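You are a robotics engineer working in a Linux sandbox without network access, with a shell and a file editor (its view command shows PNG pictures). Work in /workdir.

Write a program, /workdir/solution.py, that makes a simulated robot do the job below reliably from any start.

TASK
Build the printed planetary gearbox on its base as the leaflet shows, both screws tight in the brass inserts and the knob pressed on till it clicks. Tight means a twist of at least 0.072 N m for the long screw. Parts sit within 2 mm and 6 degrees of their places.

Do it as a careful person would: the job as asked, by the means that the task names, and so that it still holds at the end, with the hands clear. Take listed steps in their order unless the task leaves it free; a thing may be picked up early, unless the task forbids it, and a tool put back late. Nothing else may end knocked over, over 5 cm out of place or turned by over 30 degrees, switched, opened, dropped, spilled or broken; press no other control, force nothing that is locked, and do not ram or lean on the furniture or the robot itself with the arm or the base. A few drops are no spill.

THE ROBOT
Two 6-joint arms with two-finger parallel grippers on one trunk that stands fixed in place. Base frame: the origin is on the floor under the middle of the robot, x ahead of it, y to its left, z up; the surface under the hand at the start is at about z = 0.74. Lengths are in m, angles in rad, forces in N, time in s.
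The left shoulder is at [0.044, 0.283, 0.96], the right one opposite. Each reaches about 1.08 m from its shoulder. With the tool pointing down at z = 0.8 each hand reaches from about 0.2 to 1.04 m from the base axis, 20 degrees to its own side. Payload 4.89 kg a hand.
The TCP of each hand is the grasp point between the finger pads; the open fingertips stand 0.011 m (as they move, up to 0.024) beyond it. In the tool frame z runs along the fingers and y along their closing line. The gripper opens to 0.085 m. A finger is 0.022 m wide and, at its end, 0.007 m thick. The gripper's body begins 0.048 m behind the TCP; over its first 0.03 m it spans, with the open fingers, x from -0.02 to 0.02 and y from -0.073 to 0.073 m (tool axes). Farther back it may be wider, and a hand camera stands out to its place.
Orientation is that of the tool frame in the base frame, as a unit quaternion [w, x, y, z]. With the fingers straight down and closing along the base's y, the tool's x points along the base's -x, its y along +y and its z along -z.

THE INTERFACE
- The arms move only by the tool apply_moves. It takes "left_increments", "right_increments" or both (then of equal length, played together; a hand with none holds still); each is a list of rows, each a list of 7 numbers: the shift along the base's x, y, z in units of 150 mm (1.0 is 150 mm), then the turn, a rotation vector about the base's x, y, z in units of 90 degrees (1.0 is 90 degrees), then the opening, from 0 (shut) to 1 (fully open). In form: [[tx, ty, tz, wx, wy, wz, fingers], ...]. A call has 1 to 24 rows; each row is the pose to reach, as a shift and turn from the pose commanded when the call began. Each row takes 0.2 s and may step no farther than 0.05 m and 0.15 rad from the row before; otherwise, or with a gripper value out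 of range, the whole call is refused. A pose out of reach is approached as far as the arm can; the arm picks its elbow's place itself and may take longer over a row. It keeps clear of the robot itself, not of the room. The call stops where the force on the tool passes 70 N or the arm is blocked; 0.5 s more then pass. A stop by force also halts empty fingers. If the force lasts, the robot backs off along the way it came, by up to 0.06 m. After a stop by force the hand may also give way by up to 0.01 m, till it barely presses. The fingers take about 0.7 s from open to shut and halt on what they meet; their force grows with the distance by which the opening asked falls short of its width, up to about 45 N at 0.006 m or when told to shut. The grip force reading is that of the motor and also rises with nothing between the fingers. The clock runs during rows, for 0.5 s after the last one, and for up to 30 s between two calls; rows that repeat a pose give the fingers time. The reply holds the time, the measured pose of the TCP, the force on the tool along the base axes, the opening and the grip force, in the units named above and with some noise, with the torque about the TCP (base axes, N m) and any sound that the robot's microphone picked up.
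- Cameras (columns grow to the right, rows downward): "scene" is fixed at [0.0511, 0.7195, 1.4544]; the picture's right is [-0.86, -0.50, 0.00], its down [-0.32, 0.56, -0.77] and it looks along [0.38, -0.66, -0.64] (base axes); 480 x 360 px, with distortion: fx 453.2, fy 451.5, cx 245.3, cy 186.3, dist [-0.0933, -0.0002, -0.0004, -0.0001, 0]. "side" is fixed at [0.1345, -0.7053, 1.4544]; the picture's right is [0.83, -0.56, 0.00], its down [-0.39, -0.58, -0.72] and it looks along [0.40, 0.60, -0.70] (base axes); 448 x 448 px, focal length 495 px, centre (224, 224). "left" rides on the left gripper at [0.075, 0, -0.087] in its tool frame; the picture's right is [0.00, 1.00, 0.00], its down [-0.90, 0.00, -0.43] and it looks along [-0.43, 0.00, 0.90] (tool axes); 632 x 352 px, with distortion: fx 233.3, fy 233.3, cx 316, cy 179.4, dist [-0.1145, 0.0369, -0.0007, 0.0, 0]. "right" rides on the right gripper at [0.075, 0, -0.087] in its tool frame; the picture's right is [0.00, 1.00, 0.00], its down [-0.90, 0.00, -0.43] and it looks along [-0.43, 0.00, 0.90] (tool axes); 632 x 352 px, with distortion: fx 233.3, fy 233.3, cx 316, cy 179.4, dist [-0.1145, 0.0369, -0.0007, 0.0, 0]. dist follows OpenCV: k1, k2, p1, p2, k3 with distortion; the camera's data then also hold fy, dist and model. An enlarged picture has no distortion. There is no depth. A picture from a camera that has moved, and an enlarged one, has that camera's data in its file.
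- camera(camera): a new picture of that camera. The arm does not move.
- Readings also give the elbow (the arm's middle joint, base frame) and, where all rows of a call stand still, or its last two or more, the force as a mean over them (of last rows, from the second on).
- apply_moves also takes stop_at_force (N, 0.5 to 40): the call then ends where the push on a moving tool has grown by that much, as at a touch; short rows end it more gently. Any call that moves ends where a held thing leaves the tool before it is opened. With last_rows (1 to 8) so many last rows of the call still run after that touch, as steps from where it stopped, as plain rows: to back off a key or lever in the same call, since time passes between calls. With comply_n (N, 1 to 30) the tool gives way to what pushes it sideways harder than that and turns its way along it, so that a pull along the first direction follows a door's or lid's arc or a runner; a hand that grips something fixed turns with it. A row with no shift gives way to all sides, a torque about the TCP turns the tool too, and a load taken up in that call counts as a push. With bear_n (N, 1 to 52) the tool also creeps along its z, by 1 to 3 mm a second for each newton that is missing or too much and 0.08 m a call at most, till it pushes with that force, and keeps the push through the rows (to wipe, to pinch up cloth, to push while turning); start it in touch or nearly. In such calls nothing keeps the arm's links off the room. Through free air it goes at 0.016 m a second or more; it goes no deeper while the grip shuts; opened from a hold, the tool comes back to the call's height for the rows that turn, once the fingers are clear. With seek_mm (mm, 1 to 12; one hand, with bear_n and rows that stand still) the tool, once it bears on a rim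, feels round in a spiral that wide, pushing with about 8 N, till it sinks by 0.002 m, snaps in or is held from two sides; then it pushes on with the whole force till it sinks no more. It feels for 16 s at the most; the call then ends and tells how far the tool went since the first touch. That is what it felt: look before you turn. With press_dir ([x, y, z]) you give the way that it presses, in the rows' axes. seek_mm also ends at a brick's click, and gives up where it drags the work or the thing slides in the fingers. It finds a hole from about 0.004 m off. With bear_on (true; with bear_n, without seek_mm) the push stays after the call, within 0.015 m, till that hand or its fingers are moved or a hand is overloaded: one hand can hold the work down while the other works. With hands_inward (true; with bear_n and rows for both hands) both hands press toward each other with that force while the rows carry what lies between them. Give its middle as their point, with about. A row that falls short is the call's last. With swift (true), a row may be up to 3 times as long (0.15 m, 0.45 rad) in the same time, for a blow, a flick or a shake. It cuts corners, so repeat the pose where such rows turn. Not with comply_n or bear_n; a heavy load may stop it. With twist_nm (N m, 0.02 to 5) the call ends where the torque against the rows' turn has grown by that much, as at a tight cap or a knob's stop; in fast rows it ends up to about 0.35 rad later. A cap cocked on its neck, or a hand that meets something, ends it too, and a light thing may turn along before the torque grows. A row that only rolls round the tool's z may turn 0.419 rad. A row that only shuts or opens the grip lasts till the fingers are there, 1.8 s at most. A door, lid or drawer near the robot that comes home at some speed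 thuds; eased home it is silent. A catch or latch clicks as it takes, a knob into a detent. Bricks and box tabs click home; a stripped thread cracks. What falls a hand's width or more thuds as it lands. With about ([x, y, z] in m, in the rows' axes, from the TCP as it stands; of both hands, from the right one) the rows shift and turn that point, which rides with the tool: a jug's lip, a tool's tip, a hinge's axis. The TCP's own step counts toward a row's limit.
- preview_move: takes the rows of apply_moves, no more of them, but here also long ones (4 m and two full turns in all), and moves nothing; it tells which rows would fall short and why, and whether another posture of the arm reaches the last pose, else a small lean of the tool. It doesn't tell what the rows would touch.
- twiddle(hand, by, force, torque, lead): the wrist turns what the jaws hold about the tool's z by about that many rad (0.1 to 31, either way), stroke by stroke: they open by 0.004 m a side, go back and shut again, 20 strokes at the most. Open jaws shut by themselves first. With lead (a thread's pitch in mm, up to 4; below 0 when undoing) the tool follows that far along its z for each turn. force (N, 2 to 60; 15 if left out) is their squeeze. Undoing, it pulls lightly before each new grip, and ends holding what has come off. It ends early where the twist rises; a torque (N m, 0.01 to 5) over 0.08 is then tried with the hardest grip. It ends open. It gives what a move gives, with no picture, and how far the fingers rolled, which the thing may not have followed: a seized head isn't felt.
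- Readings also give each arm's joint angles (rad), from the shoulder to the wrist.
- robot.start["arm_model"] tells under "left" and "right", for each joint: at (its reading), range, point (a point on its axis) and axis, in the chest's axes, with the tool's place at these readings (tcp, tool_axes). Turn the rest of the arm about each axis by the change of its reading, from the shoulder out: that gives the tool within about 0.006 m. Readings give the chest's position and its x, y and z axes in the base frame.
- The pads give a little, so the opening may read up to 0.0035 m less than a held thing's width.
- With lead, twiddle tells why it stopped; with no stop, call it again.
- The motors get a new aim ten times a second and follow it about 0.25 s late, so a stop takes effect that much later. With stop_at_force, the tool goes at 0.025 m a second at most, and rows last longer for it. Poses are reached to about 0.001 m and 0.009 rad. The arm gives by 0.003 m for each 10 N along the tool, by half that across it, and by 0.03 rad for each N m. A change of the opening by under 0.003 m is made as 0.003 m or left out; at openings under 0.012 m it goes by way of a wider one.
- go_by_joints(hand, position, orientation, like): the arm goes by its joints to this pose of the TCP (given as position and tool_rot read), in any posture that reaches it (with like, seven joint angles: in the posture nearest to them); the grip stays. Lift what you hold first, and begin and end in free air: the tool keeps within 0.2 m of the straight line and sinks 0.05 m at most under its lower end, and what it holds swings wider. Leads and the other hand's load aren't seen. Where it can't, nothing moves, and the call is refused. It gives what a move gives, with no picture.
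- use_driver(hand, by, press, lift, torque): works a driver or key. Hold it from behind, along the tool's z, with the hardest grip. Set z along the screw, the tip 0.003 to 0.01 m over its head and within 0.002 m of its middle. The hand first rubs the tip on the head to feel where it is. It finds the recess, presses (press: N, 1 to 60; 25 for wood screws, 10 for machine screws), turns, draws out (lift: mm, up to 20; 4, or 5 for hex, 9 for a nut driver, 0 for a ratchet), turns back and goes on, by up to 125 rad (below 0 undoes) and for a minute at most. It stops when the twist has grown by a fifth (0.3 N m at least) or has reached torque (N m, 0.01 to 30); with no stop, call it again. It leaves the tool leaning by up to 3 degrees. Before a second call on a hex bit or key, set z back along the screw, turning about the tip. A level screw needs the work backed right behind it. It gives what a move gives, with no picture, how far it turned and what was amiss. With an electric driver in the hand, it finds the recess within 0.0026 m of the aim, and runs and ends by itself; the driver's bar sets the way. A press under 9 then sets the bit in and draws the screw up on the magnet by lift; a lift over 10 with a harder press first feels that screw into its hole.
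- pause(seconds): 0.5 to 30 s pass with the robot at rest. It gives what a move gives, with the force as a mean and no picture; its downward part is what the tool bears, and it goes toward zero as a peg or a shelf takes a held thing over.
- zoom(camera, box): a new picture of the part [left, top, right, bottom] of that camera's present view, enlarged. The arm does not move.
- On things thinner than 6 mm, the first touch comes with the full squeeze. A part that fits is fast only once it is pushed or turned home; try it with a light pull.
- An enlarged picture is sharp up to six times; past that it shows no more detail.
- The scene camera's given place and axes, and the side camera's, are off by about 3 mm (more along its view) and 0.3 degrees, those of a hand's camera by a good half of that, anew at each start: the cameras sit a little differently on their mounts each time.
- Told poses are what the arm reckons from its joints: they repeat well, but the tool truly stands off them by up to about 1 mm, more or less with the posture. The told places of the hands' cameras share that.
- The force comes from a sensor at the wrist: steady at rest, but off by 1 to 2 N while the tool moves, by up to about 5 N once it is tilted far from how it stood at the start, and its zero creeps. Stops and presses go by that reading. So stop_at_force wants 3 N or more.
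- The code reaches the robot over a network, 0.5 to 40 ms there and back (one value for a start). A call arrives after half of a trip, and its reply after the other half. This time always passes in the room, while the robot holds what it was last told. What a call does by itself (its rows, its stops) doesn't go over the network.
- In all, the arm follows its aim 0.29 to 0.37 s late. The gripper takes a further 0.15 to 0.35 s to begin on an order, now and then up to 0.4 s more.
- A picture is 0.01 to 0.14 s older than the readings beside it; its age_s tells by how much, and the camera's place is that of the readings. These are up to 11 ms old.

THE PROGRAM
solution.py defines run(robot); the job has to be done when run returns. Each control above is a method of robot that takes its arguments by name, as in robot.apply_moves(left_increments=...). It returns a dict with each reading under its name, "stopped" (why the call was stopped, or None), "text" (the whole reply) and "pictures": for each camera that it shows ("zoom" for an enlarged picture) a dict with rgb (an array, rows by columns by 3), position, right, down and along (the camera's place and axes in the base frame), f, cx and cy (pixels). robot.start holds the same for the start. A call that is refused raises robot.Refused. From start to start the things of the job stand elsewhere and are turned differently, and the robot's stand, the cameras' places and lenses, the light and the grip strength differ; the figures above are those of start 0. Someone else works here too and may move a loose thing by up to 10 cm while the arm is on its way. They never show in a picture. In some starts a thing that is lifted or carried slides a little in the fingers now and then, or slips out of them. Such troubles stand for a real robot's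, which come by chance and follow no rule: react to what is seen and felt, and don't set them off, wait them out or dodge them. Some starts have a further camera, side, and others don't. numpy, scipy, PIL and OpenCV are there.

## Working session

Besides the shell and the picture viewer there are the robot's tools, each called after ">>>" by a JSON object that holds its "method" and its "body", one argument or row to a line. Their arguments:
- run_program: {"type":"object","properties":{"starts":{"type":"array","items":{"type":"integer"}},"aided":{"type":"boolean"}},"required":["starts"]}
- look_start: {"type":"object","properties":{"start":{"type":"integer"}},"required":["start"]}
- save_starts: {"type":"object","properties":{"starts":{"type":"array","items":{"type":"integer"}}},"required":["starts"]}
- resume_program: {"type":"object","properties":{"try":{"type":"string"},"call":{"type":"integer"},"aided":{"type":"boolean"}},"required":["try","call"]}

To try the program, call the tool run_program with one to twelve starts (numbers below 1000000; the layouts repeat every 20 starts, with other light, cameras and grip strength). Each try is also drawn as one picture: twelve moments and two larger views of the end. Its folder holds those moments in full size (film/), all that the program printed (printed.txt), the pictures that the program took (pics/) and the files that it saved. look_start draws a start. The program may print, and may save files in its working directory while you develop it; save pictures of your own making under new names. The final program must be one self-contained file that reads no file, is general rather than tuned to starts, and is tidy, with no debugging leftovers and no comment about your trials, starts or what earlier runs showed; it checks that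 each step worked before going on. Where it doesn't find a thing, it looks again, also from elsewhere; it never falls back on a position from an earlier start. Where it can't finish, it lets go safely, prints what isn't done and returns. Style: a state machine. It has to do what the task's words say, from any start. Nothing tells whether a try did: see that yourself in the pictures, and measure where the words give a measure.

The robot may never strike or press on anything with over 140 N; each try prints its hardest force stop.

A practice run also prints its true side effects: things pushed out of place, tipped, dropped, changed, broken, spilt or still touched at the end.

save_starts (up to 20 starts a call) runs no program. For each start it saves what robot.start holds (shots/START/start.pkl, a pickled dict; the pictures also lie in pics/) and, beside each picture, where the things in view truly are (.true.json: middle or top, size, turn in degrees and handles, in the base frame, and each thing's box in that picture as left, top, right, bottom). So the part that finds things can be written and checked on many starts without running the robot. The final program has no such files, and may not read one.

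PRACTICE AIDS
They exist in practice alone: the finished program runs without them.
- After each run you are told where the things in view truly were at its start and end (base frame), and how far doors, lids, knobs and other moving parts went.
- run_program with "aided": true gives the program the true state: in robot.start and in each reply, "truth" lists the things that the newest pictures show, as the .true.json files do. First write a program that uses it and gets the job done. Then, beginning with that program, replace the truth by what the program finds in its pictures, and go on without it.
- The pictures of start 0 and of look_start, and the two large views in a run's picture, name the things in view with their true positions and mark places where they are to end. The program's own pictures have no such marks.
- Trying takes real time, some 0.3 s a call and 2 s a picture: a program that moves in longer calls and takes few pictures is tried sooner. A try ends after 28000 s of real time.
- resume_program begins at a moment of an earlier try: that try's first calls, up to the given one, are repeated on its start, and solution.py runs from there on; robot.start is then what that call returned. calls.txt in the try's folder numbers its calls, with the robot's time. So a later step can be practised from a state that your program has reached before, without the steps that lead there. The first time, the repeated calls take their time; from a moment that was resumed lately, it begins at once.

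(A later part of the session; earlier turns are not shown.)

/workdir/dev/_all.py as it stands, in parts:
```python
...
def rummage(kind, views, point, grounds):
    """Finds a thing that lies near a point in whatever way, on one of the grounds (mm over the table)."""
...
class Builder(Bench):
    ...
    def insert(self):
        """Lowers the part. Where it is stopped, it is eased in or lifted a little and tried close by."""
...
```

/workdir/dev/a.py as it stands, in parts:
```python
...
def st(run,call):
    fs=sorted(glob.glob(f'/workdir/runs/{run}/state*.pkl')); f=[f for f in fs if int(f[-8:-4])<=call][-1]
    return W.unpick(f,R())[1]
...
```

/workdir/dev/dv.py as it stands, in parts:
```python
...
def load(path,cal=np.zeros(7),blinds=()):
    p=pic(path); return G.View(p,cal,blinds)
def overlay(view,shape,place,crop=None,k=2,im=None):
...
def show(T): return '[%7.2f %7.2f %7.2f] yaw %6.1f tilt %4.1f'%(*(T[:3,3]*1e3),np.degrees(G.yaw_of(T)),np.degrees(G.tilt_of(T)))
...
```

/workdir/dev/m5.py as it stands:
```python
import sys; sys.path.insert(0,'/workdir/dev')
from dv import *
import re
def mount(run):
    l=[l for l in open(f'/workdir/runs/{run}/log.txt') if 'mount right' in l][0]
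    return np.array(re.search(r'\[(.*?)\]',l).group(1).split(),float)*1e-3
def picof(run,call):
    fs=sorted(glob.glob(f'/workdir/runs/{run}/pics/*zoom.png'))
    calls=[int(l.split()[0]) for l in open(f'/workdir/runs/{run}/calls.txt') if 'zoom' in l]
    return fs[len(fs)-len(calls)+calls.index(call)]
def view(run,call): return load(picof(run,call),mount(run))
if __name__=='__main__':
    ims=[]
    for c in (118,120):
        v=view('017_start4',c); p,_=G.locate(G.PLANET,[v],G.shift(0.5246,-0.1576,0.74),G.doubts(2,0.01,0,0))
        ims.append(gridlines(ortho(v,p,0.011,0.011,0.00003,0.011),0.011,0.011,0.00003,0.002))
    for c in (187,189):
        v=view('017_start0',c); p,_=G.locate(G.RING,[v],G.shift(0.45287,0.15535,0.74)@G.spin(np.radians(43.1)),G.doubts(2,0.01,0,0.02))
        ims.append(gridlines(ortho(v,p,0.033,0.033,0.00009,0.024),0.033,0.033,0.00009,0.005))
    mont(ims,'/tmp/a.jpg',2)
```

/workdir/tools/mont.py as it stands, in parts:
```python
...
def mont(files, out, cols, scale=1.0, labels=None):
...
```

>>> {"method": "run_program", "body": {
  "starts": [130,131,132,136,133,134,135]
}}

```text
start 130: the program ran to its end; ended at 1552 s after 525 calls; force stops 0; side effects: none; picture: runs/035_start130/film.png
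truly, at the start (base frame, m): gearbox base middle [0.435, 0.02, 0.755], turned -178.0 degrees; planet gear middle [0.371, 0.322, 0.746], turned 119.0 degrees; planet gear middle [0.315, 0.246, 0.752], turned -108.0 degrees; planet gear middle [0.344, 0.012, 0.746], turned 47.0 degrees; planet gear middle [0.243, 0.09, 0.746], turned 118.0 degrees; planet gear middle [0.518, 0.123, 0.746], turned -146.0 degrees; planet gear middle [0.434, 0.192, 0.746], turned 54.0 degrees; ball bearing middle [0.302, 0.107, 0.756], turned -90.0 degrees; ball bearing middle [0.358, 0.107, 0.756], turned -90.0 degrees; output carrier middle [0.268, -0.075, 0.757], turned 58.0 degrees; middle carrier middle [0.283, -0.362, 0.756], turned -80.0 degrees; sun gear middle [0.385, -0.095, 0.761], turned 162.0 degrees; dowel pin middle [0.358, -0.168, 0.785], turned -91.0 degrees; dowel pin middle [0.357, -0.203, 0.785], turned -91.0 degrees; ring gear middle [0.513, 0.235, 0.752], turned -125.0 degrees; ring gear middle [0.26, 0.309, 0.752], turned -174.0 degrees
truly, at the end (base frame, m): gearbox base middle [0.435, 0.02, 0.755], turned -178.0 degrees; planet gear middle [0.371, 0.322, 0.746], turned 119.0 degrees; planet gear middle [0.315, 0.246, 0.752], turned -108.0 degrees; planet gear middle [0.344, 0.012, 0.746], turned 47.0 degrees; planet gear middle [0.243, 0.09, 0.746], turned 118.0 degrees; planet gear middle [0.518, 0.123, 0.746], turned -146.0 degrees; planet gear middle [0.434, 0.192, 0.746], turned 54.0 degrees; ball bearing middle [0.302, 0.107, 0.756], turned -90.0 degrees; ball bearing middle [0.358, 0.107, 0.756], turned -90.0 degrees; output carrier middle [0.268, -0.075, 0.757], turned 58.0 degrees; middle carrier middle [0.283, -0.362, 0.756], turned -80.0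 degrees; sun gear middle [0.385, -0.095, 0.761], turned 162.0 degrees; dowel pin middle [0.457, 0.043, 0.789], turned -116.0 degrees; dowel pin middle [0.414, -0.003, 0.789], turned -89.0 degrees; ring gear middle [0.436, 0.02, 0.782], turned -88.0 degrees; ring gear middle [0.467, -0.096, 0.752], turned 60.0 degrees
END index 4 calls 525 real 2850 cpu 707 mem 373

start 131: the program ran to its end; ended at 651 s after 310 calls; force stops 0; side effects: none; picture: runs/035_start131/film.png
truly, at the start (base frame, m): gearbox base middle [0.398, -0.063, 0.755], turned -84.0 degrees; planet gear middle [0.472, 0.166, 0.746], turned 74.0 degrees; planet gear middle [0.31, -0.039, 0.746], turned 70.0 degrees; planet gear middle [0.444, 0.277, 0.746], turned 149.0 degrees; planet gear middle [0.427, 0.199, 0.746], turned -17.0 degrees; planet gear middle [0.312, -0.117, 0.746], turned 72.0 degrees; planet gear middle [0.327, 0.152, 0.752], turned -172.0 degrees; ball bearing middle [0.278, 0.055, 0.756], turned -97.0 degrees; ball bearing middle [0.333, 0.048, 0.756], turned -97.0 degrees; output carrier middle [0.256, -0.081, 0.757], turned 104.0 degrees; middle carrier middle [0.238, -0.369, 0.756], turned 128.0 degrees; sun gear middle [0.226, -0.284, 0.761], turned 82.0 degrees; dowel pin middle [0.363, -0.175, 0.785], turned -88.0 degrees; dowel pin middle [0.364, -0.21, 0.785], turned -88.0 degrees; ring gear middle [0.526, -0.009, 0.752], turned -105.0 degrees; ring gear middle [0.463, 0.095, 0.752], turned 173.0 degrees
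truly, at the end (base frame, m): gearbox base middle [0.398, -0.063, 0.755], turned -84.0 degrees; planet gear middle [0.472, 0.166, 0.746], turned 74.0 degrees; planet gear middle [0.31, -0.039, 0.746], turned 70.0 degrees; planet gear middle [0.444, 0.277, 0.746], turned 149.0 degrees; planet gear middle [0.427, 0.199, 0.746], turned -17.0 degrees; planet gear middle [0.312, -0.117, 0.746], turned 72.0 degrees; planet gear middle [0.327, 0.152, 0.752], turned -172.0 degrees; ball bearing middle [0.278, 0.055, 0.756], turned -97.0 degrees; ball bearing middle [0.333, 0.048, 0.756], turned -97.0 degrees; output carrier middle [0.256, -0.081, 0.757], turned 104.0 degrees; middle carrier middle [0.238, -0.369, 0.756], turned 128.0 degrees; sun gear middle [0.226, -0.284, 0.761], turned 82.0 degrees; dowel pin middle [0.373, -0.043, 0.789], turned -93.0 degrees; dowel pin middle [0.423, -0.083, 0.789], turned -77.0 degrees; ring gear middle [0.398, -0.064, 0.782], turned -84.0 degrees; ring gear middle [0.398, -0.064, 0.806], turned -174.0 degrees
END index 8 calls 310 real 1784 cpu 123 mem 289

start 132: the program ran to its end; ended at 819 s after 360 calls; force stops 0; side effects: none; picture: runs/035_start132/film.png
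truly, at the start (base frame, m): gearbox base middle [0.555, -0.147, 0.755], turned 174.0 degrees; planet gear middle [0.281, -0.034, 0.746], turned 97.0 degrees; planet gear middle [0.53, -0.013, 0.746], turned -114.0 degrees; planet gear middle [0.357, -0.108, 0.746], turned -176.0 degrees; planet gear middle [0.267, -0.147, 0.746], turned 32.0 degrees; planet gear middle [0.344, -0.201, 0.746], turned -101.0 degrees; planet gear middle [0.494, 0.203, 0.746], turned -38.0 degrees; ball bearing middle [0.352, 0.007, 0.756], turned -90.0 degrees; ball bearing middle [0.408, 0.007, 0.756], turned -90.0 degrees; output carrier middle [0.403, -0.448, 0.757], turned 155.0 degrees; middle carrier middle [0.423, -0.112, 0.756], turned -87.0 degrees; sun gear middle [0.28, -0.421, 0.761], turned -141.0 degrees; dowel pin middle [0.41, -0.25, 0.785], turned -90.0 degrees; dowel pin middle [0.41, -0.285, 0.785], turned -90.0 degrees; ring gear middle [0.495, 0.084, 0.752], turned 43.0 degrees; ring gear middle [0.602, 0.181, 0.752], turned -77.0 degrees
truly, at the end (base frame, m): gearbox base middle [0.554, -0.148, 0.755], turned 173.0 degrees; planet gear middle [0.281, -0.034, 0.746], turned 97.0 degrees; planet gear middle [0.53, -0.013, 0.746], turned -114.0 degrees; planet gear middle [0.357, -0.108, 0.746], turned -176.0 degrees; planet gear middle [0.267, -0.147, 0.746], turned 32.0 degrees; planet gear middle [0.344, -0.201, 0.746], turned -101.0 degrees; planet gear middle [0.494, 0.203, 0.746], turned -38.0 degrees; ball bearing middle [0.352, 0.007, 0.756], turned -90.0 degrees; ball bearing middle [0.408, 0.007, 0.756], turned -90.0 degrees; output carrier middle [0.403, -0.448, 0.757], turned 155.0 degrees; middle carrier middle [0.423, -0.112, 0.756], turned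 -87.0 degrees; sun gear middle [0.28, -0.421, 0.761], turned -141.0 degrees; dowel pin middle [0.529, -0.168, 0.789], turned -88.0 degrees; dowel pin middle [0.579, -0.128, 0.789], turned -88.0 degrees; ring gear middle [0.554, -0.148, 0.782], turned 84.0 degrees; ring gear middle [0.554, -0.148, 0.806], turned -96.0 degrees
END index 8 calls 360 real 2053 cpu 179 mem 287

start 136: the program ran to its end; ended at 750 s after 367 calls; force stops 0; side effects: none; picture: runs/035_start136/film.png
truly, at the start (base frame, m): gearbox base middle [0.498, -0.016, 0.755], turned 52.0 degrees; planet gear middle [0.45, 0.091, 0.746], turned -90.0 degrees; planet gear middle [0.41, 0.096, 0.746], turned -86.0 degrees; planet gear middle [0.308, 0.157, 0.746], turned 126.0 degrees; planet gear middle [0.446, -0.16, 0.746], turned 113.0 degrees; planet gear middle [0.332, -0.194, 0.746], turned -107.0 degrees; planet gear middle [0.248, 0.15, 0.746], turned 30.0 degrees; ball bearing middle [0.255, -0.086, 0.756], turned -86.0 degrees; ball bearing middle [0.311, -0.082, 0.756], turned -86.0 degrees; output carrier middle [0.549, -0.434, 0.757], turned 11.0 degrees; middle carrier middle [0.232, -0.315, 0.756], turned -91.0 degrees; sun gear middle [0.487, -0.359, 0.761], turned -73.0 degrees; dowel pin middle [0.377, -0.293, 0.785], turned -99.0 degrees; dowel pin middle [0.372, -0.328, 0.785], turned -99.0 degrees; ring gear middle [0.259, -0.178, 0.752], turned -78.0 degrees; ring gear middle [0.521, 0.155, 0.752], turned 7.0 degrees
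truly, at the end (base frame, m): gearbox base middle [0.499, -0.019, 0.755], turned 51.0 degrees; planet gear middle [0.45, 0.091, 0.746], turned -90.0 degrees; planet gear middle [0.41, 0.096, 0.746], turned -86.0 degrees; planet gear middle [0.446, -0.16, 0.746], turned 113.0 degrees; planet gear middle [0.332, -0.194, 0.746], turned -107.0 degrees; planet gear middle [0.248, 0.15, 0.746], turned 30.0 degrees; ball bearing middle [0.255, -0.086, 0.756], turned -86.0 degrees; ball bearing middle [0.311, -0.082, 0.756], turned -86.0 degrees; output carrier middle [0.549, -0.434, 0.757], turned 11.0 degrees; middle carrier middle [0.232, -0.315, 0.756], turned -91.0 degrees; sun gear middle [0.487, -0.359, 0.761], turned -73.0 degrees; dowel pin middle [0.496, 0.013, 0.789], turned -96.0 degrees; dowel pin middle [0.503, -0.05, 0.789], turned -107.0 degrees; ring gear middle [0.499, -0.019, 0.782], turned -39.0 degrees; ring gear middle [0.499, -0.019, 0.806], turned 51.0 degrees; gearbox cover middle [0.499, -0.019, 0.822], turned 142.0 degrees
END index 8 calls 367 real 2120 cpu 113 mem 402

start 133: the program ran to its end; ended at 499 s after 194 calls; force stops 0; side effects: none; picture: runs/035_start133/film.png
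truly, at the start (base frame, m): gearbox base middle [0.462, -0.021, 0.755], turned -5.0 degrees; planet gear middle [0.23, 0.094, 0.746], turned -46.0 degrees; planet gear middle [0.348, -0.105, 0.746], turned 136.0 degrees; planet gear middle [0.489, -0.118, 0.746], turned 32.0 degrees; planet gear middle [0.518, 0.222, 0.746], turned 153.0 degrees; planet gear middle [0.557, -0.174, 0.746], turned 80.0 degrees; planet gear middle [0.494, 0.097, 0.746], turned -101.0 degrees; ball bearing middle [0.301, 0.01, 0.756], turned -84.0 degrees; ball bearing middle [0.357, 0.016, 0.756], turned -84.0 degrees; output carrier middle [0.252, -0.392, 0.757], turned -2.0 degrees; middle carrier middle [0.323, -0.44, 0.756], turned -46.0 degrees; sun gear middle [0.219, -0.305, 0.761], turned -30.0 degrees; dowel pin middle [0.386, -0.236, 0.785], turned -93.0 degrees; dowel pin middle [0.385, -0.271, 0.785], turned -93.0 degrees; ring gear middle [0.287, -0.122, 0.752], turned 1.0 degrees; ring gear middle [0.604, 0.154, 0.752], turned -112.0 degrees
truly, at the end (base frame, m): gearbox base middle [0.462, -0.021, 0.755], turned -5.0 degrees; planet gear middle [0.23, 0.094, 0.746], turned -46.0 degrees; planet gear middle [0.348, -0.105, 0.746], turned 136.0 degrees; planet gear middle [0.489, -0.118, 0.746], turned 32.0 degrees; planet gear middle [0.518, 0.222, 0.746], turned 153.0 degrees; planet gear middle [0.557, -0.174, 0.746], turned 80.0 degrees; planet gear middle [0.494, 0.097, 0.746], turned -101.0 degrees; ball bearing middle [0.301, 0.01, 0.756], turned -84.0 degrees; ball bearing middle [0.462, -0.021, 0.769], turned -82.0 degrees; output carrier middle [0.462, -0.02, 0.774], turned -13.0 degrees; middle carrier middle [0.416, -0.138, 0.756], turned 0.0 degrees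; sun gear middle [0.219, -0.305, 0.761], turned -30.0 degrees; dowel pin middle [0.386, -0.236, 0.785], turned -93.0 degrees; dowel pin middle [0.385, -0.271, 0.785], turned -93.0 degrees; ring gear middle [0.287, -0.122, 0.752], turned 1.0 degrees; ring gear middle [0.604, 0.154, 0.752], turned -112.0 degrees
END index 4 calls 194 real 977 cpu 169 mem 332

start 134: the program ran to its end; ended at 870 s after 346 calls; force stops 0; side effects: none; picture: runs/035_start134/film.png
truly, at the start (base frame, m): gearbox base middle [0.402, 0.06, 0.755], turned 15.0 degrees; planet gear middle [0.514, 0.405, 0.746], turned -20.0 degrees; planet gear middle [0.631, 0.108, 0.746], turned 126.0 degrees; planet gear middle [0.664, 0.15, 0.746], turned -112.0 degrees; planet gear middle [0.53, 0.038, 0.746], turned 128.0 degrees; planet gear middle [0.322, 0.307, 0.746], turned -112.0 degrees; planet gear middle [0.551, 0.128, 0.746], turned 109.0 degrees; ball bearing middle [0.402, 0.157, 0.756], turned -90.0 degrees; ball bearing middle [0.458, 0.157, 0.756], turned -90.0 degrees; output carrier middle [0.406, -0.061, 0.757], turned 167.0 degrees; middle carrier middle [0.618, 0.027, 0.756], turned 124.0 degrees; sun gear middle [0.331, -0.161, 0.761], turned -106.0 degrees; dowel pin middle [0.471, -0.138, 0.785], turned -89.0 degrees; dowel pin middle [0.471, -0.173, 0.785], turned -89.0 degrees; ring gear middle [0.645, 0.3, 0.752], turned 137.0 degrees; ring gear middle [0.547, 0.266, 0.752], turned -80.0 degrees
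truly, at the end (base frame, m): gearbox base middle [0.402, 0.06, 0.755], turned 15.0 degrees; planet gear middle [0.514, 0.405, 0.746], turned -20.0 degrees; planet gear middle [0.631, 0.108, 0.746], turned 126.0 degrees; planet gear middle [0.664, 0.15, 0.746], turned -112.0 degrees; planet gear middle [0.53, 0.038, 0.746], turned 128.0 degrees; planet gear middle [0.322, 0.307, 0.746], turned -112.0 degrees; planet gear middle [0.551, 0.128, 0.746], turned 109.0 degrees; ball bearing middle [0.402, 0.157, 0.756], turned -90.0 degrees; ball bearing middle [0.402, 0.06, 0.769], turned -90.0 degrees; output carrier middle [0.402, 0.06, 0.774], turned 143.0 degrees; middle carrier middle [0.352, -0.069, 0.756], turned 157.0 degrees; sun gear middle [0.331, -0.161, 0.761], turned -106.0 degrees; dowel pin middle [0.472, -0.137, 0.785], turned -94.0 degrees; dowel pin middle [0.472, -0.173, 0.785], turned -90.0 degrees; ring gear middle [0.645, 0.3, 0.752], turned 137.0 degrees; ring gear middle [0.547, 0.266, 0.752], turned -80.0 degrees
END index 4 calls 346 real 1708 cpu 296 mem 358

start 135: the program ran to its end; ended at 1234 s after 521 calls; force stops 0; side effects: none; picture: runs/035_start135/film.png
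truly, at the start (base frame, m): gearbox base middle [0.414, -0.178, 0.755], turned -104.0 degrees; planet gear middle [0.491, -0.06, 0.746], turned 75.0 degrees; planet gear middle [0.428, 0.043, 0.746], turned 77.0 degrees; planet gear middle [0.47, 0.012, 0.746], turned -28.0 degrees; planet gear middle [0.224, -0.023, 0.746], turned -169.0 degrees; planet gear middle [0.464, 0.081, 0.746], turned -175.0 degrees; planet gear middle [0.403, -0.077, 0.746], turned -106.0 degrees; ball bearing middle [0.29, -0.014, 0.756], turned -94.0 degrees; ball bearing middle [0.346, -0.018, 0.756], turned -94.0 degrees; output carrier middle [0.268, -0.495, 0.757], turned 159.0 degrees; middle carrier middle [0.552, -0.295, 0.756], turned 136.0 degrees; sun gear middle [0.45, -0.453, 0.761], turned -40.0 degrees; dowel pin middle [0.38, -0.306, 0.785], turned -87.0 degrees; dowel pin middle [0.382, -0.341, 0.785], turned -87.0 degrees; ring gear middle [0.544, -0.185, 0.752], turned 40.0 degrees; ring gear middle [0.271, -0.113, 0.752], turned -150.0 degrees
truly, at the end (base frame, m): gearbox base middle [0.414, -0.178, 0.755], turned -104.0 degrees; planet gear middle [0.491, -0.06, 0.746], turned 75.0 degrees; planet gear middle [0.428, 0.043, 0.746], turned 77.0 degrees; planet gear middle [0.47, 0.012, 0.746], turned -28.0 degrees; planet gear middle [0.224, -0.023, 0.746], turned -169.0 degrees; planet gear middle [0.464, 0.081, 0.746], turned -175.0 degrees; planet gear middle [0.403, -0.077, 0.746], turned -106.0 degrees; ball bearing middle [0.29, -0.014, 0.756], turned -94.0 degrees; ball bearing middle [0.414, -0.178, 0.769], turned -90.0 degrees; output carrier middle [0.414, -0.178, 0.774], turned -14.0 degrees; middle carrier middle [0.552, -0.295, 0.756],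 turned 136.0 degrees; sun gear middle [0.547, 0.0, 0.761], turned -90.0 degrees; dowel pin middle [0.38, -0.306, 0.785], turned -87.0 degrees; dowel pin middle [0.382, -0.341, 0.785], turned -87.0 degrees; ring gear middle [0.544, -0.185, 0.752], turned 40.0 degrees; ring gear middle [0.271, -0.113, 0.752], turned -150.0 degrees
END index 4 calls 521 real 2242 cpu 348 mem 383
```

```bash
cd /workdir; for s in 130 131 132 136; do echo "#### $s"; grep -v "^      \|^    [a-z_]* *#\|^    [a-z ]* \[\|^    mount" runs/035_start$s/log.txt | sed -n '/TOPPLE plan/,$p' | grep -v "^== \(release\|insert\|pick\|carry\)" | cut -c1-150 | head -42; done
```

```text
#### 130
TOPPLE plan left [ 442.85 -202.72  771.51] yaw   20.3 tilt 43.0
TOPPLE to [ 449.00  130.00  769.95] yaw  -90.2 tilt 97.4 9.43616532338453 0.008
== search [the cover] call 176 t=373 real 708 cpu 78
== choose [the cover] call 261 t=677 real 1319 cpu 258
the cover: it is not where it was
== recover [the cover] call 265 t=694 real 1347 cpu 266
== choose [the cover] call 269 t=706 real 1360 cpu 266
== search [the cover] call 269 t=706 real 1360 cpu 266
== choose [the cover] call 359 t=1016 real 1964 cpu 449
== set_down [the cover] call 369 t=1054 real 2022 cpu 457
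== choose [the cover] call 374 t=1071 real 2046 cpu 459
== search [the cover] call 374 t=1071 real 2046 cpu 459
== choose [the cover] call 422 t=1210 real 2282 cpu 532
== set_down [the cover] call 431 t=1247 real 2339 cpu 544
== choose [the cover] call 436 t=1264 real 2372 cpu 547
== search [the cover] call 436 t=1264 real 2372 cpu 547
stopped as asked
END index 4 calls 525 real 2850 cpu 707 mem 373 
#### 131
TOPPLE plan left [ 547.00 -126.21  769.64] yaw   82.0 tilt 57.3
TOPPLE to [ 559.00   79.00  770.10] yaw    0.0 tilt 108.9 4.749658599295458 0.0
== search [the cover] call 142 t=303 real 604 cpu 81
== choose [the cover] call 148 t=313 real 636 cpu 96
== set_down [the cover] call 157 t=347 real 679 cpu 98
== choose [the cover] call 162 t=363 real 709 cpu 101
== search [the cover] call 162 t=363 real 709 cpu 101
== choose [the cover] call 168 t=373 real 760 cpu 115
== check [the cover] call 186 t=421 real 843 cpu 116
== choose [screw 1] call 188 t=422 real 846 cpu 116
== check [screw 1] call 208 t=460 real 923 cpu 118
== choose [screw 2] call 210 t=462 real 926 cpu 118
== check [screw 2] call 231 t=508 real 1056 cpu 119
== choose [the screws tightened and the driver back in its block] call 235 t=512 real 1064 cpu 119
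== steady [the screws tightened and the driver back in its block] call 245 t=529 real 1097 cpu 120
== drive [the screws tightened and the driver back in its block] call 251 t=546 real 1142 cpu 120
== drive [the screws tightened and the driver back in its block] call 268 t=573 real 1528 cpu 121
== check [the screws tightened and the driver back in its block] call 304 t=640 real 1766 cpu 122
== check_screws [the screws tightened and the driver back in its block] call 306 t=641 real 1769 cpu 122
== choose [the screws tightened and the driver back in its block] call 309 t=645 real 1777 cpu 123
== finish [the screws tightened and the driver back in its block] call 309 t=645 real 1777 cpu 123
== report [the screws tightened and the driver back in its block] call 310 t=651 real 1784 cpu 123
The gearbox is built.
END index 8 calls 310 real 1784 cpu 123 mem 289 
#### 132
TOPPLE plan right [ 491.21 -261.30  770.70] yaw   95.8 tilt 50.1
TOPPLE to [ 298.00  -96.00  770.28] yaw  -59.6 tilt 108.9 4.717494753595066 0.0
== search [the cover] call 142 t=318 real 617 cpu 79
== choose [the cover] call 148 t=329 real 643 cpu 90
== set_down [the cover] call 158 t=360 real 685 cpu 92
== choose [the cover] call 163 t=377 real 717 cpu 95
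== search [the cover] call 163 t=377 real 717 cpu 95
== choose [the cover] call 169 t=386 real 763 cpu 108
the cover: it is not where it was
== recover [the cover] call 173 t=405 real 794 cpu 118
== choose [the cover] call 177 t=420 real 806 cpu 118
== search [the cover] call 177 t=420 real 806 cpu 118
== choose [the cover] call 183 t=429 real 845 cpu 134
the cover: it is not where it was
== recover [the cover] call 190 t=461 real 892 cpu 144
== choose [the cover] call 194 t=476 real 908 cpu 144
== search [the cover] call 194 t=476 real 908 cpu 144
== choose [the cover] call 200 t=486 real 938 cpu 158
== set_down [the cover] call 210 t=519 real 978 cpu 159
== choose [the cover] call 215 t=534 real 1005 cpu 161
== search [the cover] call 215 t=534 real 1005 cpu 161
== choose [the cover] call 221 t=545 real 1032 cpu 172
== check [the cover] call 240 t=591 real 1119 cpu 173
== choose [screw 1] call 242 t=593 real 1124 cpu 173
== check [screw 1] call 265 t=643 real 1257 cpu 174
== choose [screw 2] call 267 t=645 real 1261 cpu 174
== check [screw 2] call 285 t=680 real 1358 cpu 176
== choose [the screws tightened and the driver back in its block] call 287 t=681 real 1361 cpu 176
== steady [the screws tightened and the driver back in its block] call 297 t=698 real 1393 cpu 176
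== drive [the screws tightened and the driver back in its block] call 303 t=716 real 1437 cpu 176
== drive [the screws tightened and the driver back in its block] call 320 t=743 real 1812 cpu 177
== check [the screws tightened and the driver back in its block] call 354 t=809 real 2037 cpu 178
== check_screws [the screws tightened and the driver back in its block] call 356 t=810 real 2040 cpu 178
== choose [the screws tightened and the driver back in its block] call 359 t=814 real 2048 cpu 179
== finish [the screws tightened and the driver back in its block] call 359 t=814 real 2048 cpu 179
== report [the screws tightened and the driver back in its block] call 360 t=819 real 2053 cpu 179
The gearbox is built.
END index 8 calls 360 real 2053 cpu 179 mem 287 
#### 136
TOPPLE plan right [ 473.21 -257.33  769.64] yaw   70.7 tilt 57.3
TOPPLE to [ 402.00 -102.00  770.13] yaw   30.1 tilt 108.9 4.713392540676962 0.0
the cover: there is something in the way
== recover [the cover] call 192 t=389 real 809 cpu 77
the cover: the gearbox is not where it was
== recover [the cover] call 199 t=402 real 838 cpu 78
    <genexpr>      #207 [ 497.39  -17.61  740.00] yaw   52.2 tilt  0.0 share 0.71  moved  0.10 -0.53 -0.00
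    <genexpr>      #207 [ 497.39  -17.61  740.00] yaw   52.2 tilt  0.0 share 0.71  moved  0.10 -0.53 -0.00
    <genexpr>      #207 [ 497.39  -17.66  740.00] yaw  142.2 tilt  0.0 share 0.58  moved  0.10 -0.58 -0.00
    <genexpr>      #207 [ 497.40  -17.66  740.00] yaw  -37.7 tilt  0.0 share 0.58  moved  0.10 -0.58 -0.00
the cover: the gearbox is not where it was
== recover [the cover] call 211 t=438 real 928 cpu 91
    <genexpr>      #219 [ 497.52  -17.68  740.00] yaw   52.3 tilt  0.0 share 0.69  moved  0.13 -0.06  0.00
    <genexpr>      #219 [ 497.52  -17.68  740.00] yaw   52.3 tilt  0.0 share 0.69  moved  0.13 -0.06  0.00
    <genexpr>      #219 [ 497.52  -17.72  740.00] yaw  142.3 tilt  0.0 share 0.58  moved  0.14 -0.10  0.00
    <genexpr>      #219 [ 497.52  -17.71  740.00] yaw  -37.7 tilt  0.0 share 0.58  moved  0.13 -0.10  0.00
== set_down [the cover] call 219 t=453 real 970 cpu 105
== choose [the cover] call 223 t=478 real 1009 cpu 106
== check [the cover] call 244 t=516 real 1088 cpu 107
== choose [screw 1] call 246 t=518 real 1092 cpu 107
== check [screw 1] call 266 t=559 real 1198 cpu 108
== choose [screw 2] call 268 t=561 real 1203 cpu 108
== check [screw 2] call 286 t=598 real 1304 cpu 109
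== choose [the screws tightened and the driver back in its block] call 290 t=602 real 1314 cpu 110
== steady [the screws tightened and the driver back in its block] call 300 t=621 real 1352 cpu 110
== drive [the screws tightened and the driver back in its block] call 306 t=638 real 1404 cpu 111
== drive [the screws tightened and the driver back in its block] call 324 t=668 real 1860 cpu 112
== check [the screws tightened and the driver back in its block] call 360 t=737 real 2104 cpu 113
== check_screws [the screws tightened and the driver back in its block] call 362 t=738 real 2107 cpu 113
== choose [the screws tightened and the driver back in its block] call 365 t=743 real 2115 cpu 113
== finish [the screws tightened and the driver back in its block] call 365 t=743 real 2115 cpu 113
== report [the screws tightened and the driver back in its block] call 367 t=750 real 2120 cpu 113
The gearbox is built.
END index 8 calls 367 real 2120 cpu 113 mem 402 
```

```bash
cd /workdir; for s in 133 134 135; do echo "#### $s"; grep -v "^      \|^    [a-z_]* *#\|^    [a-z ]* \[\|^    mount" runs/035_start$s/log.txt | sed -n '/TOPPLE plan/,$p' | grep -v "^== \(release\|insert\|pick\|carry\|choose\|recover\)" | cut -c1-130 | head -62; done
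```

```text
#### 133
TOPPLE plan right [ 258.58 -382.62  777.34] yaw   58.4 tilt 57.3
TOPPLE to [ 412.00  221.00  764.78] yaw   30.2 tilt 103.1 6.335215190933023 0.0
== search [the output carrier] call 85 t=206 real 424 cpu 66
== check [the output carrier] call 132 t=367 real 743 cpu 157
TOPPLE plan right [ 332.88 -450.47  774.61] yaw  -46.7 tilt 57.3
TOPPLE to [ 576.00 -245.00  764.10] yaw   90.1 tilt 103.1 6.407858564791935 0.0
the middle carrier: there is something in the way
UPRIGHT in hand [ 476.53  -30.72  812.21] yaw   83.4 tilt  0.2
== set_down [the middle carrier] call 152 t=406 real 820 cpu 160
TOPPLE plan right [ 462.45 -200.71  771.65] yaw   60.0 tilt 57.3
TOPPLE to [ 439.00  151.00  759.57] yaw  -29.9 tilt 97.4 6.5106178799551495 0.0
== search [the knob] call 170 t=448 real 891 cpu 164
UPRIGHT in hand [ 488.97  -12.18  885.65] yaw -155.5 tilt  0.3
== set_down [the knob] call 188 t=481 real 951 cpu 169
== finish [the knob] call 192 t=491 real 967 cpu 169
== report [the knob] call 194 t=499 real 977 cpu 169
The gearbox is built.
END index 4 calls 194 real 977 cpu 169 mem 332 
#### 134
TOPPLE plan left [ 417.10  -57.85  777.34] yaw   17.7 tilt 57.3
TOPPLE to [ 487.00  -35.00  764.78] yaw   29.8 tilt 103.1 5.6530580890155875 0.0
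== search [the output carrier] call 93 t=217 real 460 cpu 77
== set_down [the output carrier] call 135 t=352 real 721 cpu 151
== search [the output carrier] call 139 t=366 real 745 cpu 153
== check [the output carrier] call 162 t=430 real 882 cpu 177
TOPPLE plan right [ 354.79 -302.20  771.65] yaw  -30.0 tilt 57.3
TOPPLE to [ 676.00 -120.00  761.34] yaw  120.0 tilt 103.1 6.13230150142473 0.0
== search [the knob] call 178 t=466 real 948 cpu 179
UPRIGHT in hand [ 428.11   67.39  888.69] yaw   15.2 tilt  0.4
== set_down [the knob] call 280 t=676 real 1330 cpu 224
TOPPLE plan right [ 624.18   16.51  774.61] yaw  -56.9 tilt 57.3
TOPPLE to [ 539.00  -35.00  764.10] yaw   59.9 tilt 103.1 5.6554963670122795 0.0
== search [the middle carrier] call 298 t=719 real 1409 cpu 227
UPRIGHT in hand [ 431.22   63.37  830.47] yaw -105.0 tilt  0.4
== set_down [the middle carrier] call 340 t=853 real 1683 cpu 296
== finish [the middle carrier] call 344 t=864 real 1700 cpu 296
== report [the middle carrier] call 346 t=870 real 1708 cpu 296
The gearbox is built.
END index 4 calls 346 real 1708 cpu 296 mem 358 
#### 135
TOPPLE plan right [ 278.28 -499.20  777.34] yaw  -21.1 tilt 57.3
TOPPLE to [ 542.00   69.00  764.78] yaw   89.8 tilt 103.1 5.608152251705546 0.0
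== search [the output carrier] call 90 t=232 real 466 cpu 83
== set_down [the output carrier] call 131 t=364 real 710 cpu 148
== search [the output carrier] call 137 t=384 real 746 cpu 149
== check [the output carrier] call 165 t=458 real 898 cpu 173
TOPPLE plan right [ 439.47 -461.11  786.27] yaw   45.0 tilt 57.3
TOPPLE to [ 441.00  154.00  760.53] yaw  -60.2 tilt 114.6 7.448944555618969 0.012
== search [the sun gear] call 181 t=494 real 962 cpu 180
the sun gear: it is not where it was
== search [the sun gear] call 279 t=705 real 1352 cpu 237
the sun gear: it is not where it was
== search [the sun gear] call 379 t=923 real 1740 cpu 292
== set_down [the sun gear] call 439 t=1064 real 1980 cpu 323
UPRIGHT in hand [ 427.38 -173.69  859.10] yaw   16.0 tilt  0.4
== set_down [the sun gear] call 455 t=1096 real 2031 cpu 327
TOPPLE plan right [ 303.72 -192.53  771.65] yaw   60.0 tilt 57.3
TOPPLE to [ 546.00   82.00  761.34] yaw  -60.1 tilt 103.1 5.649765354161058 0.0
== search [the knob] call 473 t=1136 real 2089 cpu 331
UPRIGHT in hand [ 439.21 -169.19  886.24] yaw -171.6 tilt  0.3
== set_down [the knob] call 515 t=1216 real 2216 cpu 348
== finish [the knob] call 519 t=1227 real 2233 cpu 348
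== report [the knob] call 521 t=1234 real 2242 cpu 348
The gearbox is built.
END index 4 calls 521 real 2242 cpu 348 mem 383 
```

```bash
cd /workdir; sed -n '/TOPPLE to/,$p' runs/035_start130/log.txt | grep -v "^      " | cut -c1-130 | head -90
```

```text
TOPPLE to [ 449.00  130.00  769.95] yaw  -90.2 tilt 97.4 9.43616532338453 0.008
== search [the cover] call 176 t=373 real 708 cpu 78
    inspect        #182 [ 450.58  149.65  748.11] yaw  121.8 tilt 179.1 share 0.59  moved  1.58 15.68 -20.89
    inspect        #207 [ 450.26  150.18  747.90] yaw   51.6 tilt 179.3 share 0.51  moved -0.05 -0.58 -21.10
    inspect        #213 [ 418.50  144.15  767.47] yaw   -1.5 tilt 89.8 share 0.16  moved -0.15  4.05 -1.53
    inspect        #219 [ 454.45  106.32  751.84] yaw  -83.2 tilt 167.8 share 0.14  moved  9.45  8.32 -17.16
    inspect        #225 [ 413.47  140.33  772.69] yaw    5.8 tilt 89.1 share 0.14  moved -18.03 16.83  3.69
    inspect        #231 [ 454.09  105.99  752.78] yaw  -82.1 tilt 167.4 share 0.18  moved -19.41  6.49 -16.22
    inspect        #237 [ 405.77  146.32  746.18] yaw  103.2 tilt 174.6 share 0.14  moved -12.23 -2.68 -22.82
    inspect        #243 [ 455.45  -19.22  748.07] yaw -127.5 tilt 167.6 share 0.11  moved  5.95 20.78 -20.93
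    inspect        #249 [ 405.53   77.98  747.28] yaw -127.8 tilt 173.2 share 0.11  moved -13.97 -6.52 -21.72
    inspect        #255 [ 434.91   21.32  818.01] yaw   72.5 tilt 179.4 share 0.61  moved -0.86  0.59 -28.99
    inspect        #261 [ 450.27  150.26  747.80] yaw   98.3 tilt 179.6 share 0.53  moved  1.27 16.29 -21.20
== choose [the cover] call 261 t=677 real 1319 cpu 258
    plan right [ 447.50   21.76  824.36] yaw    1.9 tilt 50.5 part [ 434.91   21.32  818.01] yaw   72.5 tilt 179.4
== pick [the cover] call 261 t=677 real 1319 cpu 259
    measure_part   #265 [ 435.14   21.17  816.88] yaw   95.5 tilt 179.3 share 0.49  moved  0.23 -0.14 -1.13
    measure_part   #265 [ 438.61   22.64  825.31] yaw   65.0 tilt 179.0 share 0.20  moved  3.66  1.33 11.30
    measure_part   #265 [ 435.23   21.31  816.92] yaw   95.5 tilt 179.3 share 0.57  moved  0.09  0.14  0.04
the cover: it is not where it was
== recover [the cover] call 265 t=694 real 1347 cpu 266
== choose [the cover] call 269 t=706 real 1360 cpu 266
== search [the cover] call 269 t=706 real 1360 cpu 266
    inspect        #275 [ 434.88   21.23  818.13] yaw  -24.6 tilt 179.5 share 0.59  moved -0.06 -0.08 -28.87
    inspect        #299 [ 450.38  150.26  747.64] yaw  119.9 tilt 179.4 share 0.53  moved  0.09 -0.52 -21.36
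    inspect        #305 [ 446.28  195.15  746.75] yaw  -91.8 tilt 177.6 share 0.13  moved 13.55 17.94 -22.25
    inspect        #311 [ 413.73  144.51  768.10] yaw    1.3 tilt 90.0 share 0.21  moved -10.47 11.20 -0.90
    inspect        #317 [ 454.12  105.87  753.12] yaw  -73.9 tilt 167.4 share 0.15  moved  9.12  9.37 -15.88
    inspect        #323 [ 417.72  139.57  748.35] yaw  -13.6 tilt 178.2 share 0.10  moved -13.78 17.57 -20.65
    inspect        #329 [ 454.24  106.01  752.51] yaw  -93.7 tilt 167.7 share 0.16  moved -19.26  6.51 -16.49
    inspect        #335 [ 442.16  149.63  739.96] yaw    5.3 tilt  0.9 share 0.19  moved 21.16  0.63 -29.04
    inspect        #341 [ 455.69  -25.44  748.85] yaw  -73.4 tilt 178.8 share 0.10  moved  6.19 14.56 -20.15
    inspect        #347 [ 432.29   69.36  785.70] yaw  -88.4 tilt 94.8 share 0.25  moved 12.79 -13.64 16.70
    inspect        #353 [ 434.84   21.15  818.10] yaw   12.2 tilt 179.6 share 0.59  moved -0.93  0.42 -28.90
    inspect        #359 [ 434.80   21.17  818.21] yaw  158.0 tilt 179.7 share 0.56  moved -0.14 -0.14 -28.79
== choose [the cover] call 359 t=1016 real 1964 cpu 449
    plan right [ 435.31    7.40  822.72] yaw   92.2 tilt 58.1 part [ 434.88   21.23  818.13] yaw  -24.6 tilt 179.5
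== pick [the cover] call 359 t=1016 real 1964 cpu 450
    measure_part   #363 [ 434.86   21.06  818.21] yaw  122.9 tilt 179.5 share 0.47  moved -0.02 -0.17  0.08
    measure_part   #363 [ 433.81   19.27  826.44] yaw  -31.7 tilt 176.6 share 0.23  moved -1.10 -1.95 12.31
    measure_part   #363 [ 434.65   21.06  818.29] yaw  122.9 tilt 179.5 share 0.38  moved -0.21  0.00  0.07
    grasp          #369 [ 434.41   21.19  857.98] yaw   40.6 tilt 179.8 share 0.38  in tool  0.04  0.11 -0.00 
== carry [the cover] call 369 t=1054 real 2022 cpu 457
== set_down [the cover] call 369 t=1054 real 2022 cpu 457
== choose [the cover] call 374 t=1071 real 2046 cpu 459
== search [the cover] call 374 t=1071 real 2046 cpu 459
    inspect        #380 [ 466.96  -95.18  756.83] yaw   60.5 tilt  0.1 share 0.46  moved  9.97 -5.91 -12.17
    inspect        #404 [ 450.20  150.10  747.58] yaw   12.4 tilt 179.5 share 0.53  moved -0.05 -0.65 -21.42
    inspect        #410 [ 443.95  143.56  743.50] yaw   81.5 tilt 12.5 share 0.12  moved  6.47 22.85 -25.50
    inspect        #416 [ 432.03   24.55  822.27] yaw -163.9 tilt 177.2 share 0.18  moved -3.74  3.83 -24.73
    inspect        #422 [ 466.91  -95.11  756.58] yaw   60.5 tilt  0.3 share 0.47  moved  9.91 -5.85 -12.42
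== choose [the cover] call 422 t=1210 real 2282 cpu 532
    plan right [ 449.99  153.47  761.59] yaw   95.3 tilt 36.5 part [ 450.20  150.10  747.58] yaw   12.4 tilt 179.5
== pick [the cover] call 422 t=1210 real 2283 cpu 534
    measure_part   #426 [ 450.42  150.35  747.67] yaw  -52.8 tilt 178.7 share 0.56  moved  0.21  0.25  0.08
    measure_part   #426 [ 450.41  150.35  747.66] yaw  -50.3 tilt 178.6 share 0.56  moved  0.24  0.23  4.08
    measure_part   #426 [ 450.48  150.42  747.57] yaw  -52.8 tilt 178.7 share 0.53  moved  0.06  0.07 -0.09
    grasp          #431 [ 450.40  149.26  786.04] yaw  -61.6 tilt 179.5 share 0.67  in tool  0.43  0.13 -0.08 
== carry [the cover] call 431 t=1247 real 2339 cpu 544
== set_down [the cover] call 431 t=1247 real 2339 cpu 544
== choose [the cover] call 436 t=1264 real 2372 cpu 547
== search [the cover] call 436 t=1264 real 2372 cpu 547
    inspect        #442 [ 576.87  -66.10  747.76] yaw  -47.3 tilt 179.3 share 0.59  moved 12.92 -20.72 -21.24
    inspect        #465 [ 576.90  -66.28  747.97] yaw  -95.7 tilt 179.2 share 0.58  moved -0.46 -0.47 -21.03
    inspect        #471 [ 576.78  -66.44  748.66] yaw  -69.1 tilt 178.2 share 0.48  moved 16.57 22.63 -20.34
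    inspect        #477 [ 558.07  -43.24  763.59] yaw  122.6 tilt 92.2 share 0.19  moved -3.27 -13.88 -5.41
    inspect        #483 [ 441.20  -81.29  767.06] yaw  -30.2 tilt 88.5 share 0.17  moved -14.30  6.71 -1.94
    inspect        #489 [ 466.98  -95.20  757.03] yaw   60.4 tilt  0.4 share 0.49  moved -15.52  9.30 -11.97
    inspect        #495 [ 487.35  -96.97  768.57] yaw   30.9 tilt 91.1 share 0.11  moved  3.35 -20.97 -0.43
    inspect        #501 [ 459.89  -95.75  749.00] yaw -115.8 tilt 171.4 share 0.12  moved  2.89 22.25 -20.00
    inspect        #507 [ 443.34  -78.19  767.15] yaw  -31.0 tilt 88.7 share 0.16  moved -16.66 -18.69 -1.85
    inspect        #513 [ 481.10 -113.65  770.30] yaw  -32.7 tilt 90.7 share 0.19  moved -2.90 19.35  1.30
    inspect        #519 [ 432.11   24.73  822.26] yaw -151.3 tilt 176.7 share 0.18  moved -3.66  4.01 -24.74
    inspect        #525 [ 565.43  -40.16  764.13] yaw  118.9 tilt 86.9 share 0.17  moved  1.49  5.22 -4.87
stopped as asked
END index 4 calls 525 real 2850 cpu 707 mem 373 
```

```bash
cd /workdir; sed -n '/TOPPLE to/,/set_down/p' runs/035_start136/log.txt | cut -c1-190 | head -60; cat tools/p.py tools/z.py
```

```text
TOPPLE to [ 402.00 -102.00  770.13] yaw   30.1 tilt 108.9 4.713392540676962 0.0
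      #191 apply_moves: right joints allow a turn about the tool's z of: [3.142, -2.967]
      #192 apply_moves: right hand out of reach, approached as far as the arm can: row 2 (row 2: the arm would meet the robot's body; short by 0.005 m and 0.0 rad) | right joints allow a tur
      go<lower_to          #192 r [ 384.14 -112.20  792.50] yaw   30.2 tilt 52.0 err   0.5   0.3  22.2 F   0.7  -0.7   3.2 w 58.0 T 0.11 
the cover: there is something in the way
== recover [the cover] call 192 t=389 real 809 cpu 77
      #195 apply_moves: right joints allow a turn about the tool's z of: [3.142, -2.967]
      go<rise              #195 r [ 383.94 -112.20  851.30] yaw   30.2 tilt 52.0 err  -0.2   0.0   0.2 F   0.5  -0.7   2.2 w 58.0 T 0.11 
== carry [the cover] call 195 t=395 real 820 cpu 77
      #196 apply_moves: right joints allow a turn about the tool's z of: [4.538, -1.396]
      #197 apply_moves: right joints allow a turn about the tool's z of: [4.538, -1.396]
    grasp          #198 [ 479.85   -3.75  855.45] yaw  142.2 tilt  0.1 share 0.76  in tool -0.38 -0.10 -0.66 
    measure_stack  #199 [ 495.85  -23.13  740.00] yaw   47.6 tilt  0.0 share 0.05  moved -1.44 -6.06  0.00
the cover: the gearbox is not where it was
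== recover [the cover] call 199 t=402 real 838 cpu 78
      #202 apply_moves: right joints allow a turn about the tool's z of: [4.538, -1.396]
      go<rise              #202 r [ 472.74    1.60  874.80] yaw  142.1 tilt 57.1 err   0.0   0.0   0.0 F  -0.4   0.7   1.5 w 58.0 T -0.04 
      #203 apply_moves: right joints allow a turn about the tool's z of: [3.142, -2.793]
      #204 apply_moves: right joints allow a turn about the tool's z of: [2.618, -3.316]
      #206 apply_moves: right joints allow a turn about the tool's z of: [2.443, -3.491]
    <genexpr>      #207 [ 497.39  -17.61  740.00] yaw   52.2 tilt  0.0 share 0.71  moved  0.10 -0.53 -0.00
    <genexpr>      #207 [ 497.39  -17.61  740.00] yaw   52.2 tilt  0.0 share 0.71  moved  0.10 -0.53 -0.00
    <genexpr>      #207 [ 497.39  -17.66  740.00] yaw  142.2 tilt  0.0 share 0.58  moved  0.10 -0.58 -0.00
    <genexpr>      #207 [ 497.40  -17.66  740.00] yaw  -37.7 tilt  0.0 share 0.58  moved  0.10 -0.58 -0.00
== carry [the cover] call 207 t=417 real 887 cpu 91
      #208 apply_moves: right joints allow a turn about the tool's z of: [4.363, -1.571]
      #209 apply_moves: right joints allow a turn about the tool's z of: [4.538, -1.396]
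    grasp          #210 [ 481.43   -4.94  851.25] yaw  142.1 tilt  1.1 share 0.81  in tool -3.09 -0.06  2.18 MOVED
    measure_stack  #211 [ 495.83  -23.56  740.00] yaw   47.8 tilt  0.0 share 0.05  moved -1.56 -5.95 -0.00
the cover: the gearbox is not where it was
== recover [the cover] call 211 t=438 real 928 cpu 91
      #214 apply_moves: right joints allow a turn about the tool's z of: [4.538, -1.396]
      go<rise              #214 r [ 473.67    1.17  874.59] yaw  142.2 tilt 57.3 err   0.0   0.0   0.0 F  -0.3   0.9   2.1 w 58.0 T -0.05 
      #215 apply_moves: right joints allow a turn about the tool's z of: [3.142, -2.793]
      #216 apply_moves: right joints allow a turn about the tool's z of: [2.618, -3.316]
      #218 apply_moves: right joints allow a turn about the tool's z of: [2.443, -3.491]
    <genexpr>      #219 [ 497.52  -17.68  740.00] yaw   52.3 tilt  0.0 share 0.69  moved  0.13 -0.06  0.00
    <genexpr>      #219 [ 497.52  -17.68  740.00] yaw   52.3 tilt  0.0 share 0.69  moved  0.13 -0.06  0.00
    <genexpr>      #219 [ 497.52  -17.72  740.00] yaw  142.3 tilt  0.0 share 0.58  moved  0.14 -0.10  0.00
    <genexpr>      #219 [ 497.52  -17.71  740.00] yaw  -37.7 tilt  0.0 share 0.58  moved  0.13 -0.10  0.00
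== set_down [the cover] call 219 t=453 real 970 cpu 105
import sys; sys.path.insert(0,'/workdir/dev')
from m5 import *
run=sys.argv[1]; calls=list(map(int,sys.argv[2:]))
mont([picof(run,c) for c in calls],'/workdir/v/a.jpg',2,1,calls)
"""all zoom pictures of a run between two calls"""
import sys; sys.path.insert(0,'/workdir/dev')
from m5 import *
run=sys.argv[1]; a,b=int(sys.argv[2]),int(sys.argv[3]); cols=int(sys.argv[4]) if len(sys.argv)>4 else 4
zs=[int(l.split()[0]) for l in open(f'/workdir/runs/{run}/calls.txt') if 'zoom' in l]
zs=[z for z in zs if a<=z<=b]
mont([cv2.imread(picof(run,c))[:,106:526] for c in zs],'/workdir/v/a.jpg',cols,min(1,1500/cols/420),zs)
```

```bash
cd /workdir; cat dev/m5.py; ls runs/035_start130/ | grep fits; cat > /tmp/t2.py <<'E'
import sys; sys.path.insert(0,'/workdir/dev')
from m5 import *
from a import st
from gearbox import *
run='035_start130'
B=st(run,261)
zs=[int(l.split()[0]) for l in open(f'/workdir/runs/{run}/calls.txt') if 'zoom' in l]
print([z for z in zs if 176<=z<=183],B.left.mount,B.right.mount)
ims=[]
for rng,hand,pt in (((176,182),B.left,(0.449,0.134,0.769)),((437,442),B.right,(0.564,-0.045,0.769))):
    views=[load(picof(run,z),hand.mount) for z in zs if rng[0]<=z<=rng[1]]
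    f=rummage(COVER,views,np.array(pt),[0]); print(show(f.place),f.share,f.count)
    ims+=[overlay(v,COVER.shape,f.place,crop=480,k=3) for v in views]
mont(ims,'/workdir/v/a.jpg',3)
E
python3 /tmp/t2.py
```

```text
import sys; sys.path.insert(0,'/workdir/dev')
from dv import *
import re
def mount(run):
    l=[l for l in open(f'/workdir/runs/{run}/log.txt') if 'mount right' in l][0]
    return np.array(re.search(r'\[(.*?)\]',l).group(1).split(),float)*1e-3
def picof(run,call):
    fs=sorted(glob.glob(f'/workdir/runs/{run}/pics/*zoom.png'))
    calls=[int(l.split()[0]) for l in open(f'/workdir/runs/{run}/calls.txt') if 'zoom' in l]
    return fs[len(fs)-len(calls)+calls.index(call)]
def view(run,call): return load(picof(run,call),mount(run))
if __name__=='__main__':
    ims=[]
    for c in (118,120):
        v=view('017_start4',c); p,_=G.locate(G.PLANET,[v],G.shift(0.5246,-0.1576,0.74),G.doubts(2,0.01,0,0))
        ims.append(gridlines(ortho(v,p,0.011,0.011,0.00003,0.011),0.011,0.011,0.00003,0.002))
    for c in (187,189):
        v=view('017_start0',c); p,_=G.locate(G.RING,[v],G.shift(0.45287,0.15535,0.74)@G.spin(np.radians(43.1)),G.doubts(2,0.01,0,0.02))
        ims.append(gridlines(ortho(v,p,0.033,0.033,0.00009,0.024),0.033,0.033,0.00009,0.005))
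    mont(ims,'/tmp/a.jpg',2)
fits0.jpg
fits1.jpg
fits2.jpg
fits3.jpg
fits4.jpg
fits5.jpg
[178, 180, 182] [-0.0012  0.0003 -0.0011  0.002  -0.0018  0.0002  0.0036] [-0.0001  0.0006 -0.0045  0.0014 -0.0039 -0.0009  0.0018]
[ 450.58  149.65  748.11] yaw  121.6 tilt 179.1 0.5912777984609404 453
[ 565.21  -39.50  765.74] yaw  120.3 tilt 89.1 0.23141247610512533 494
```

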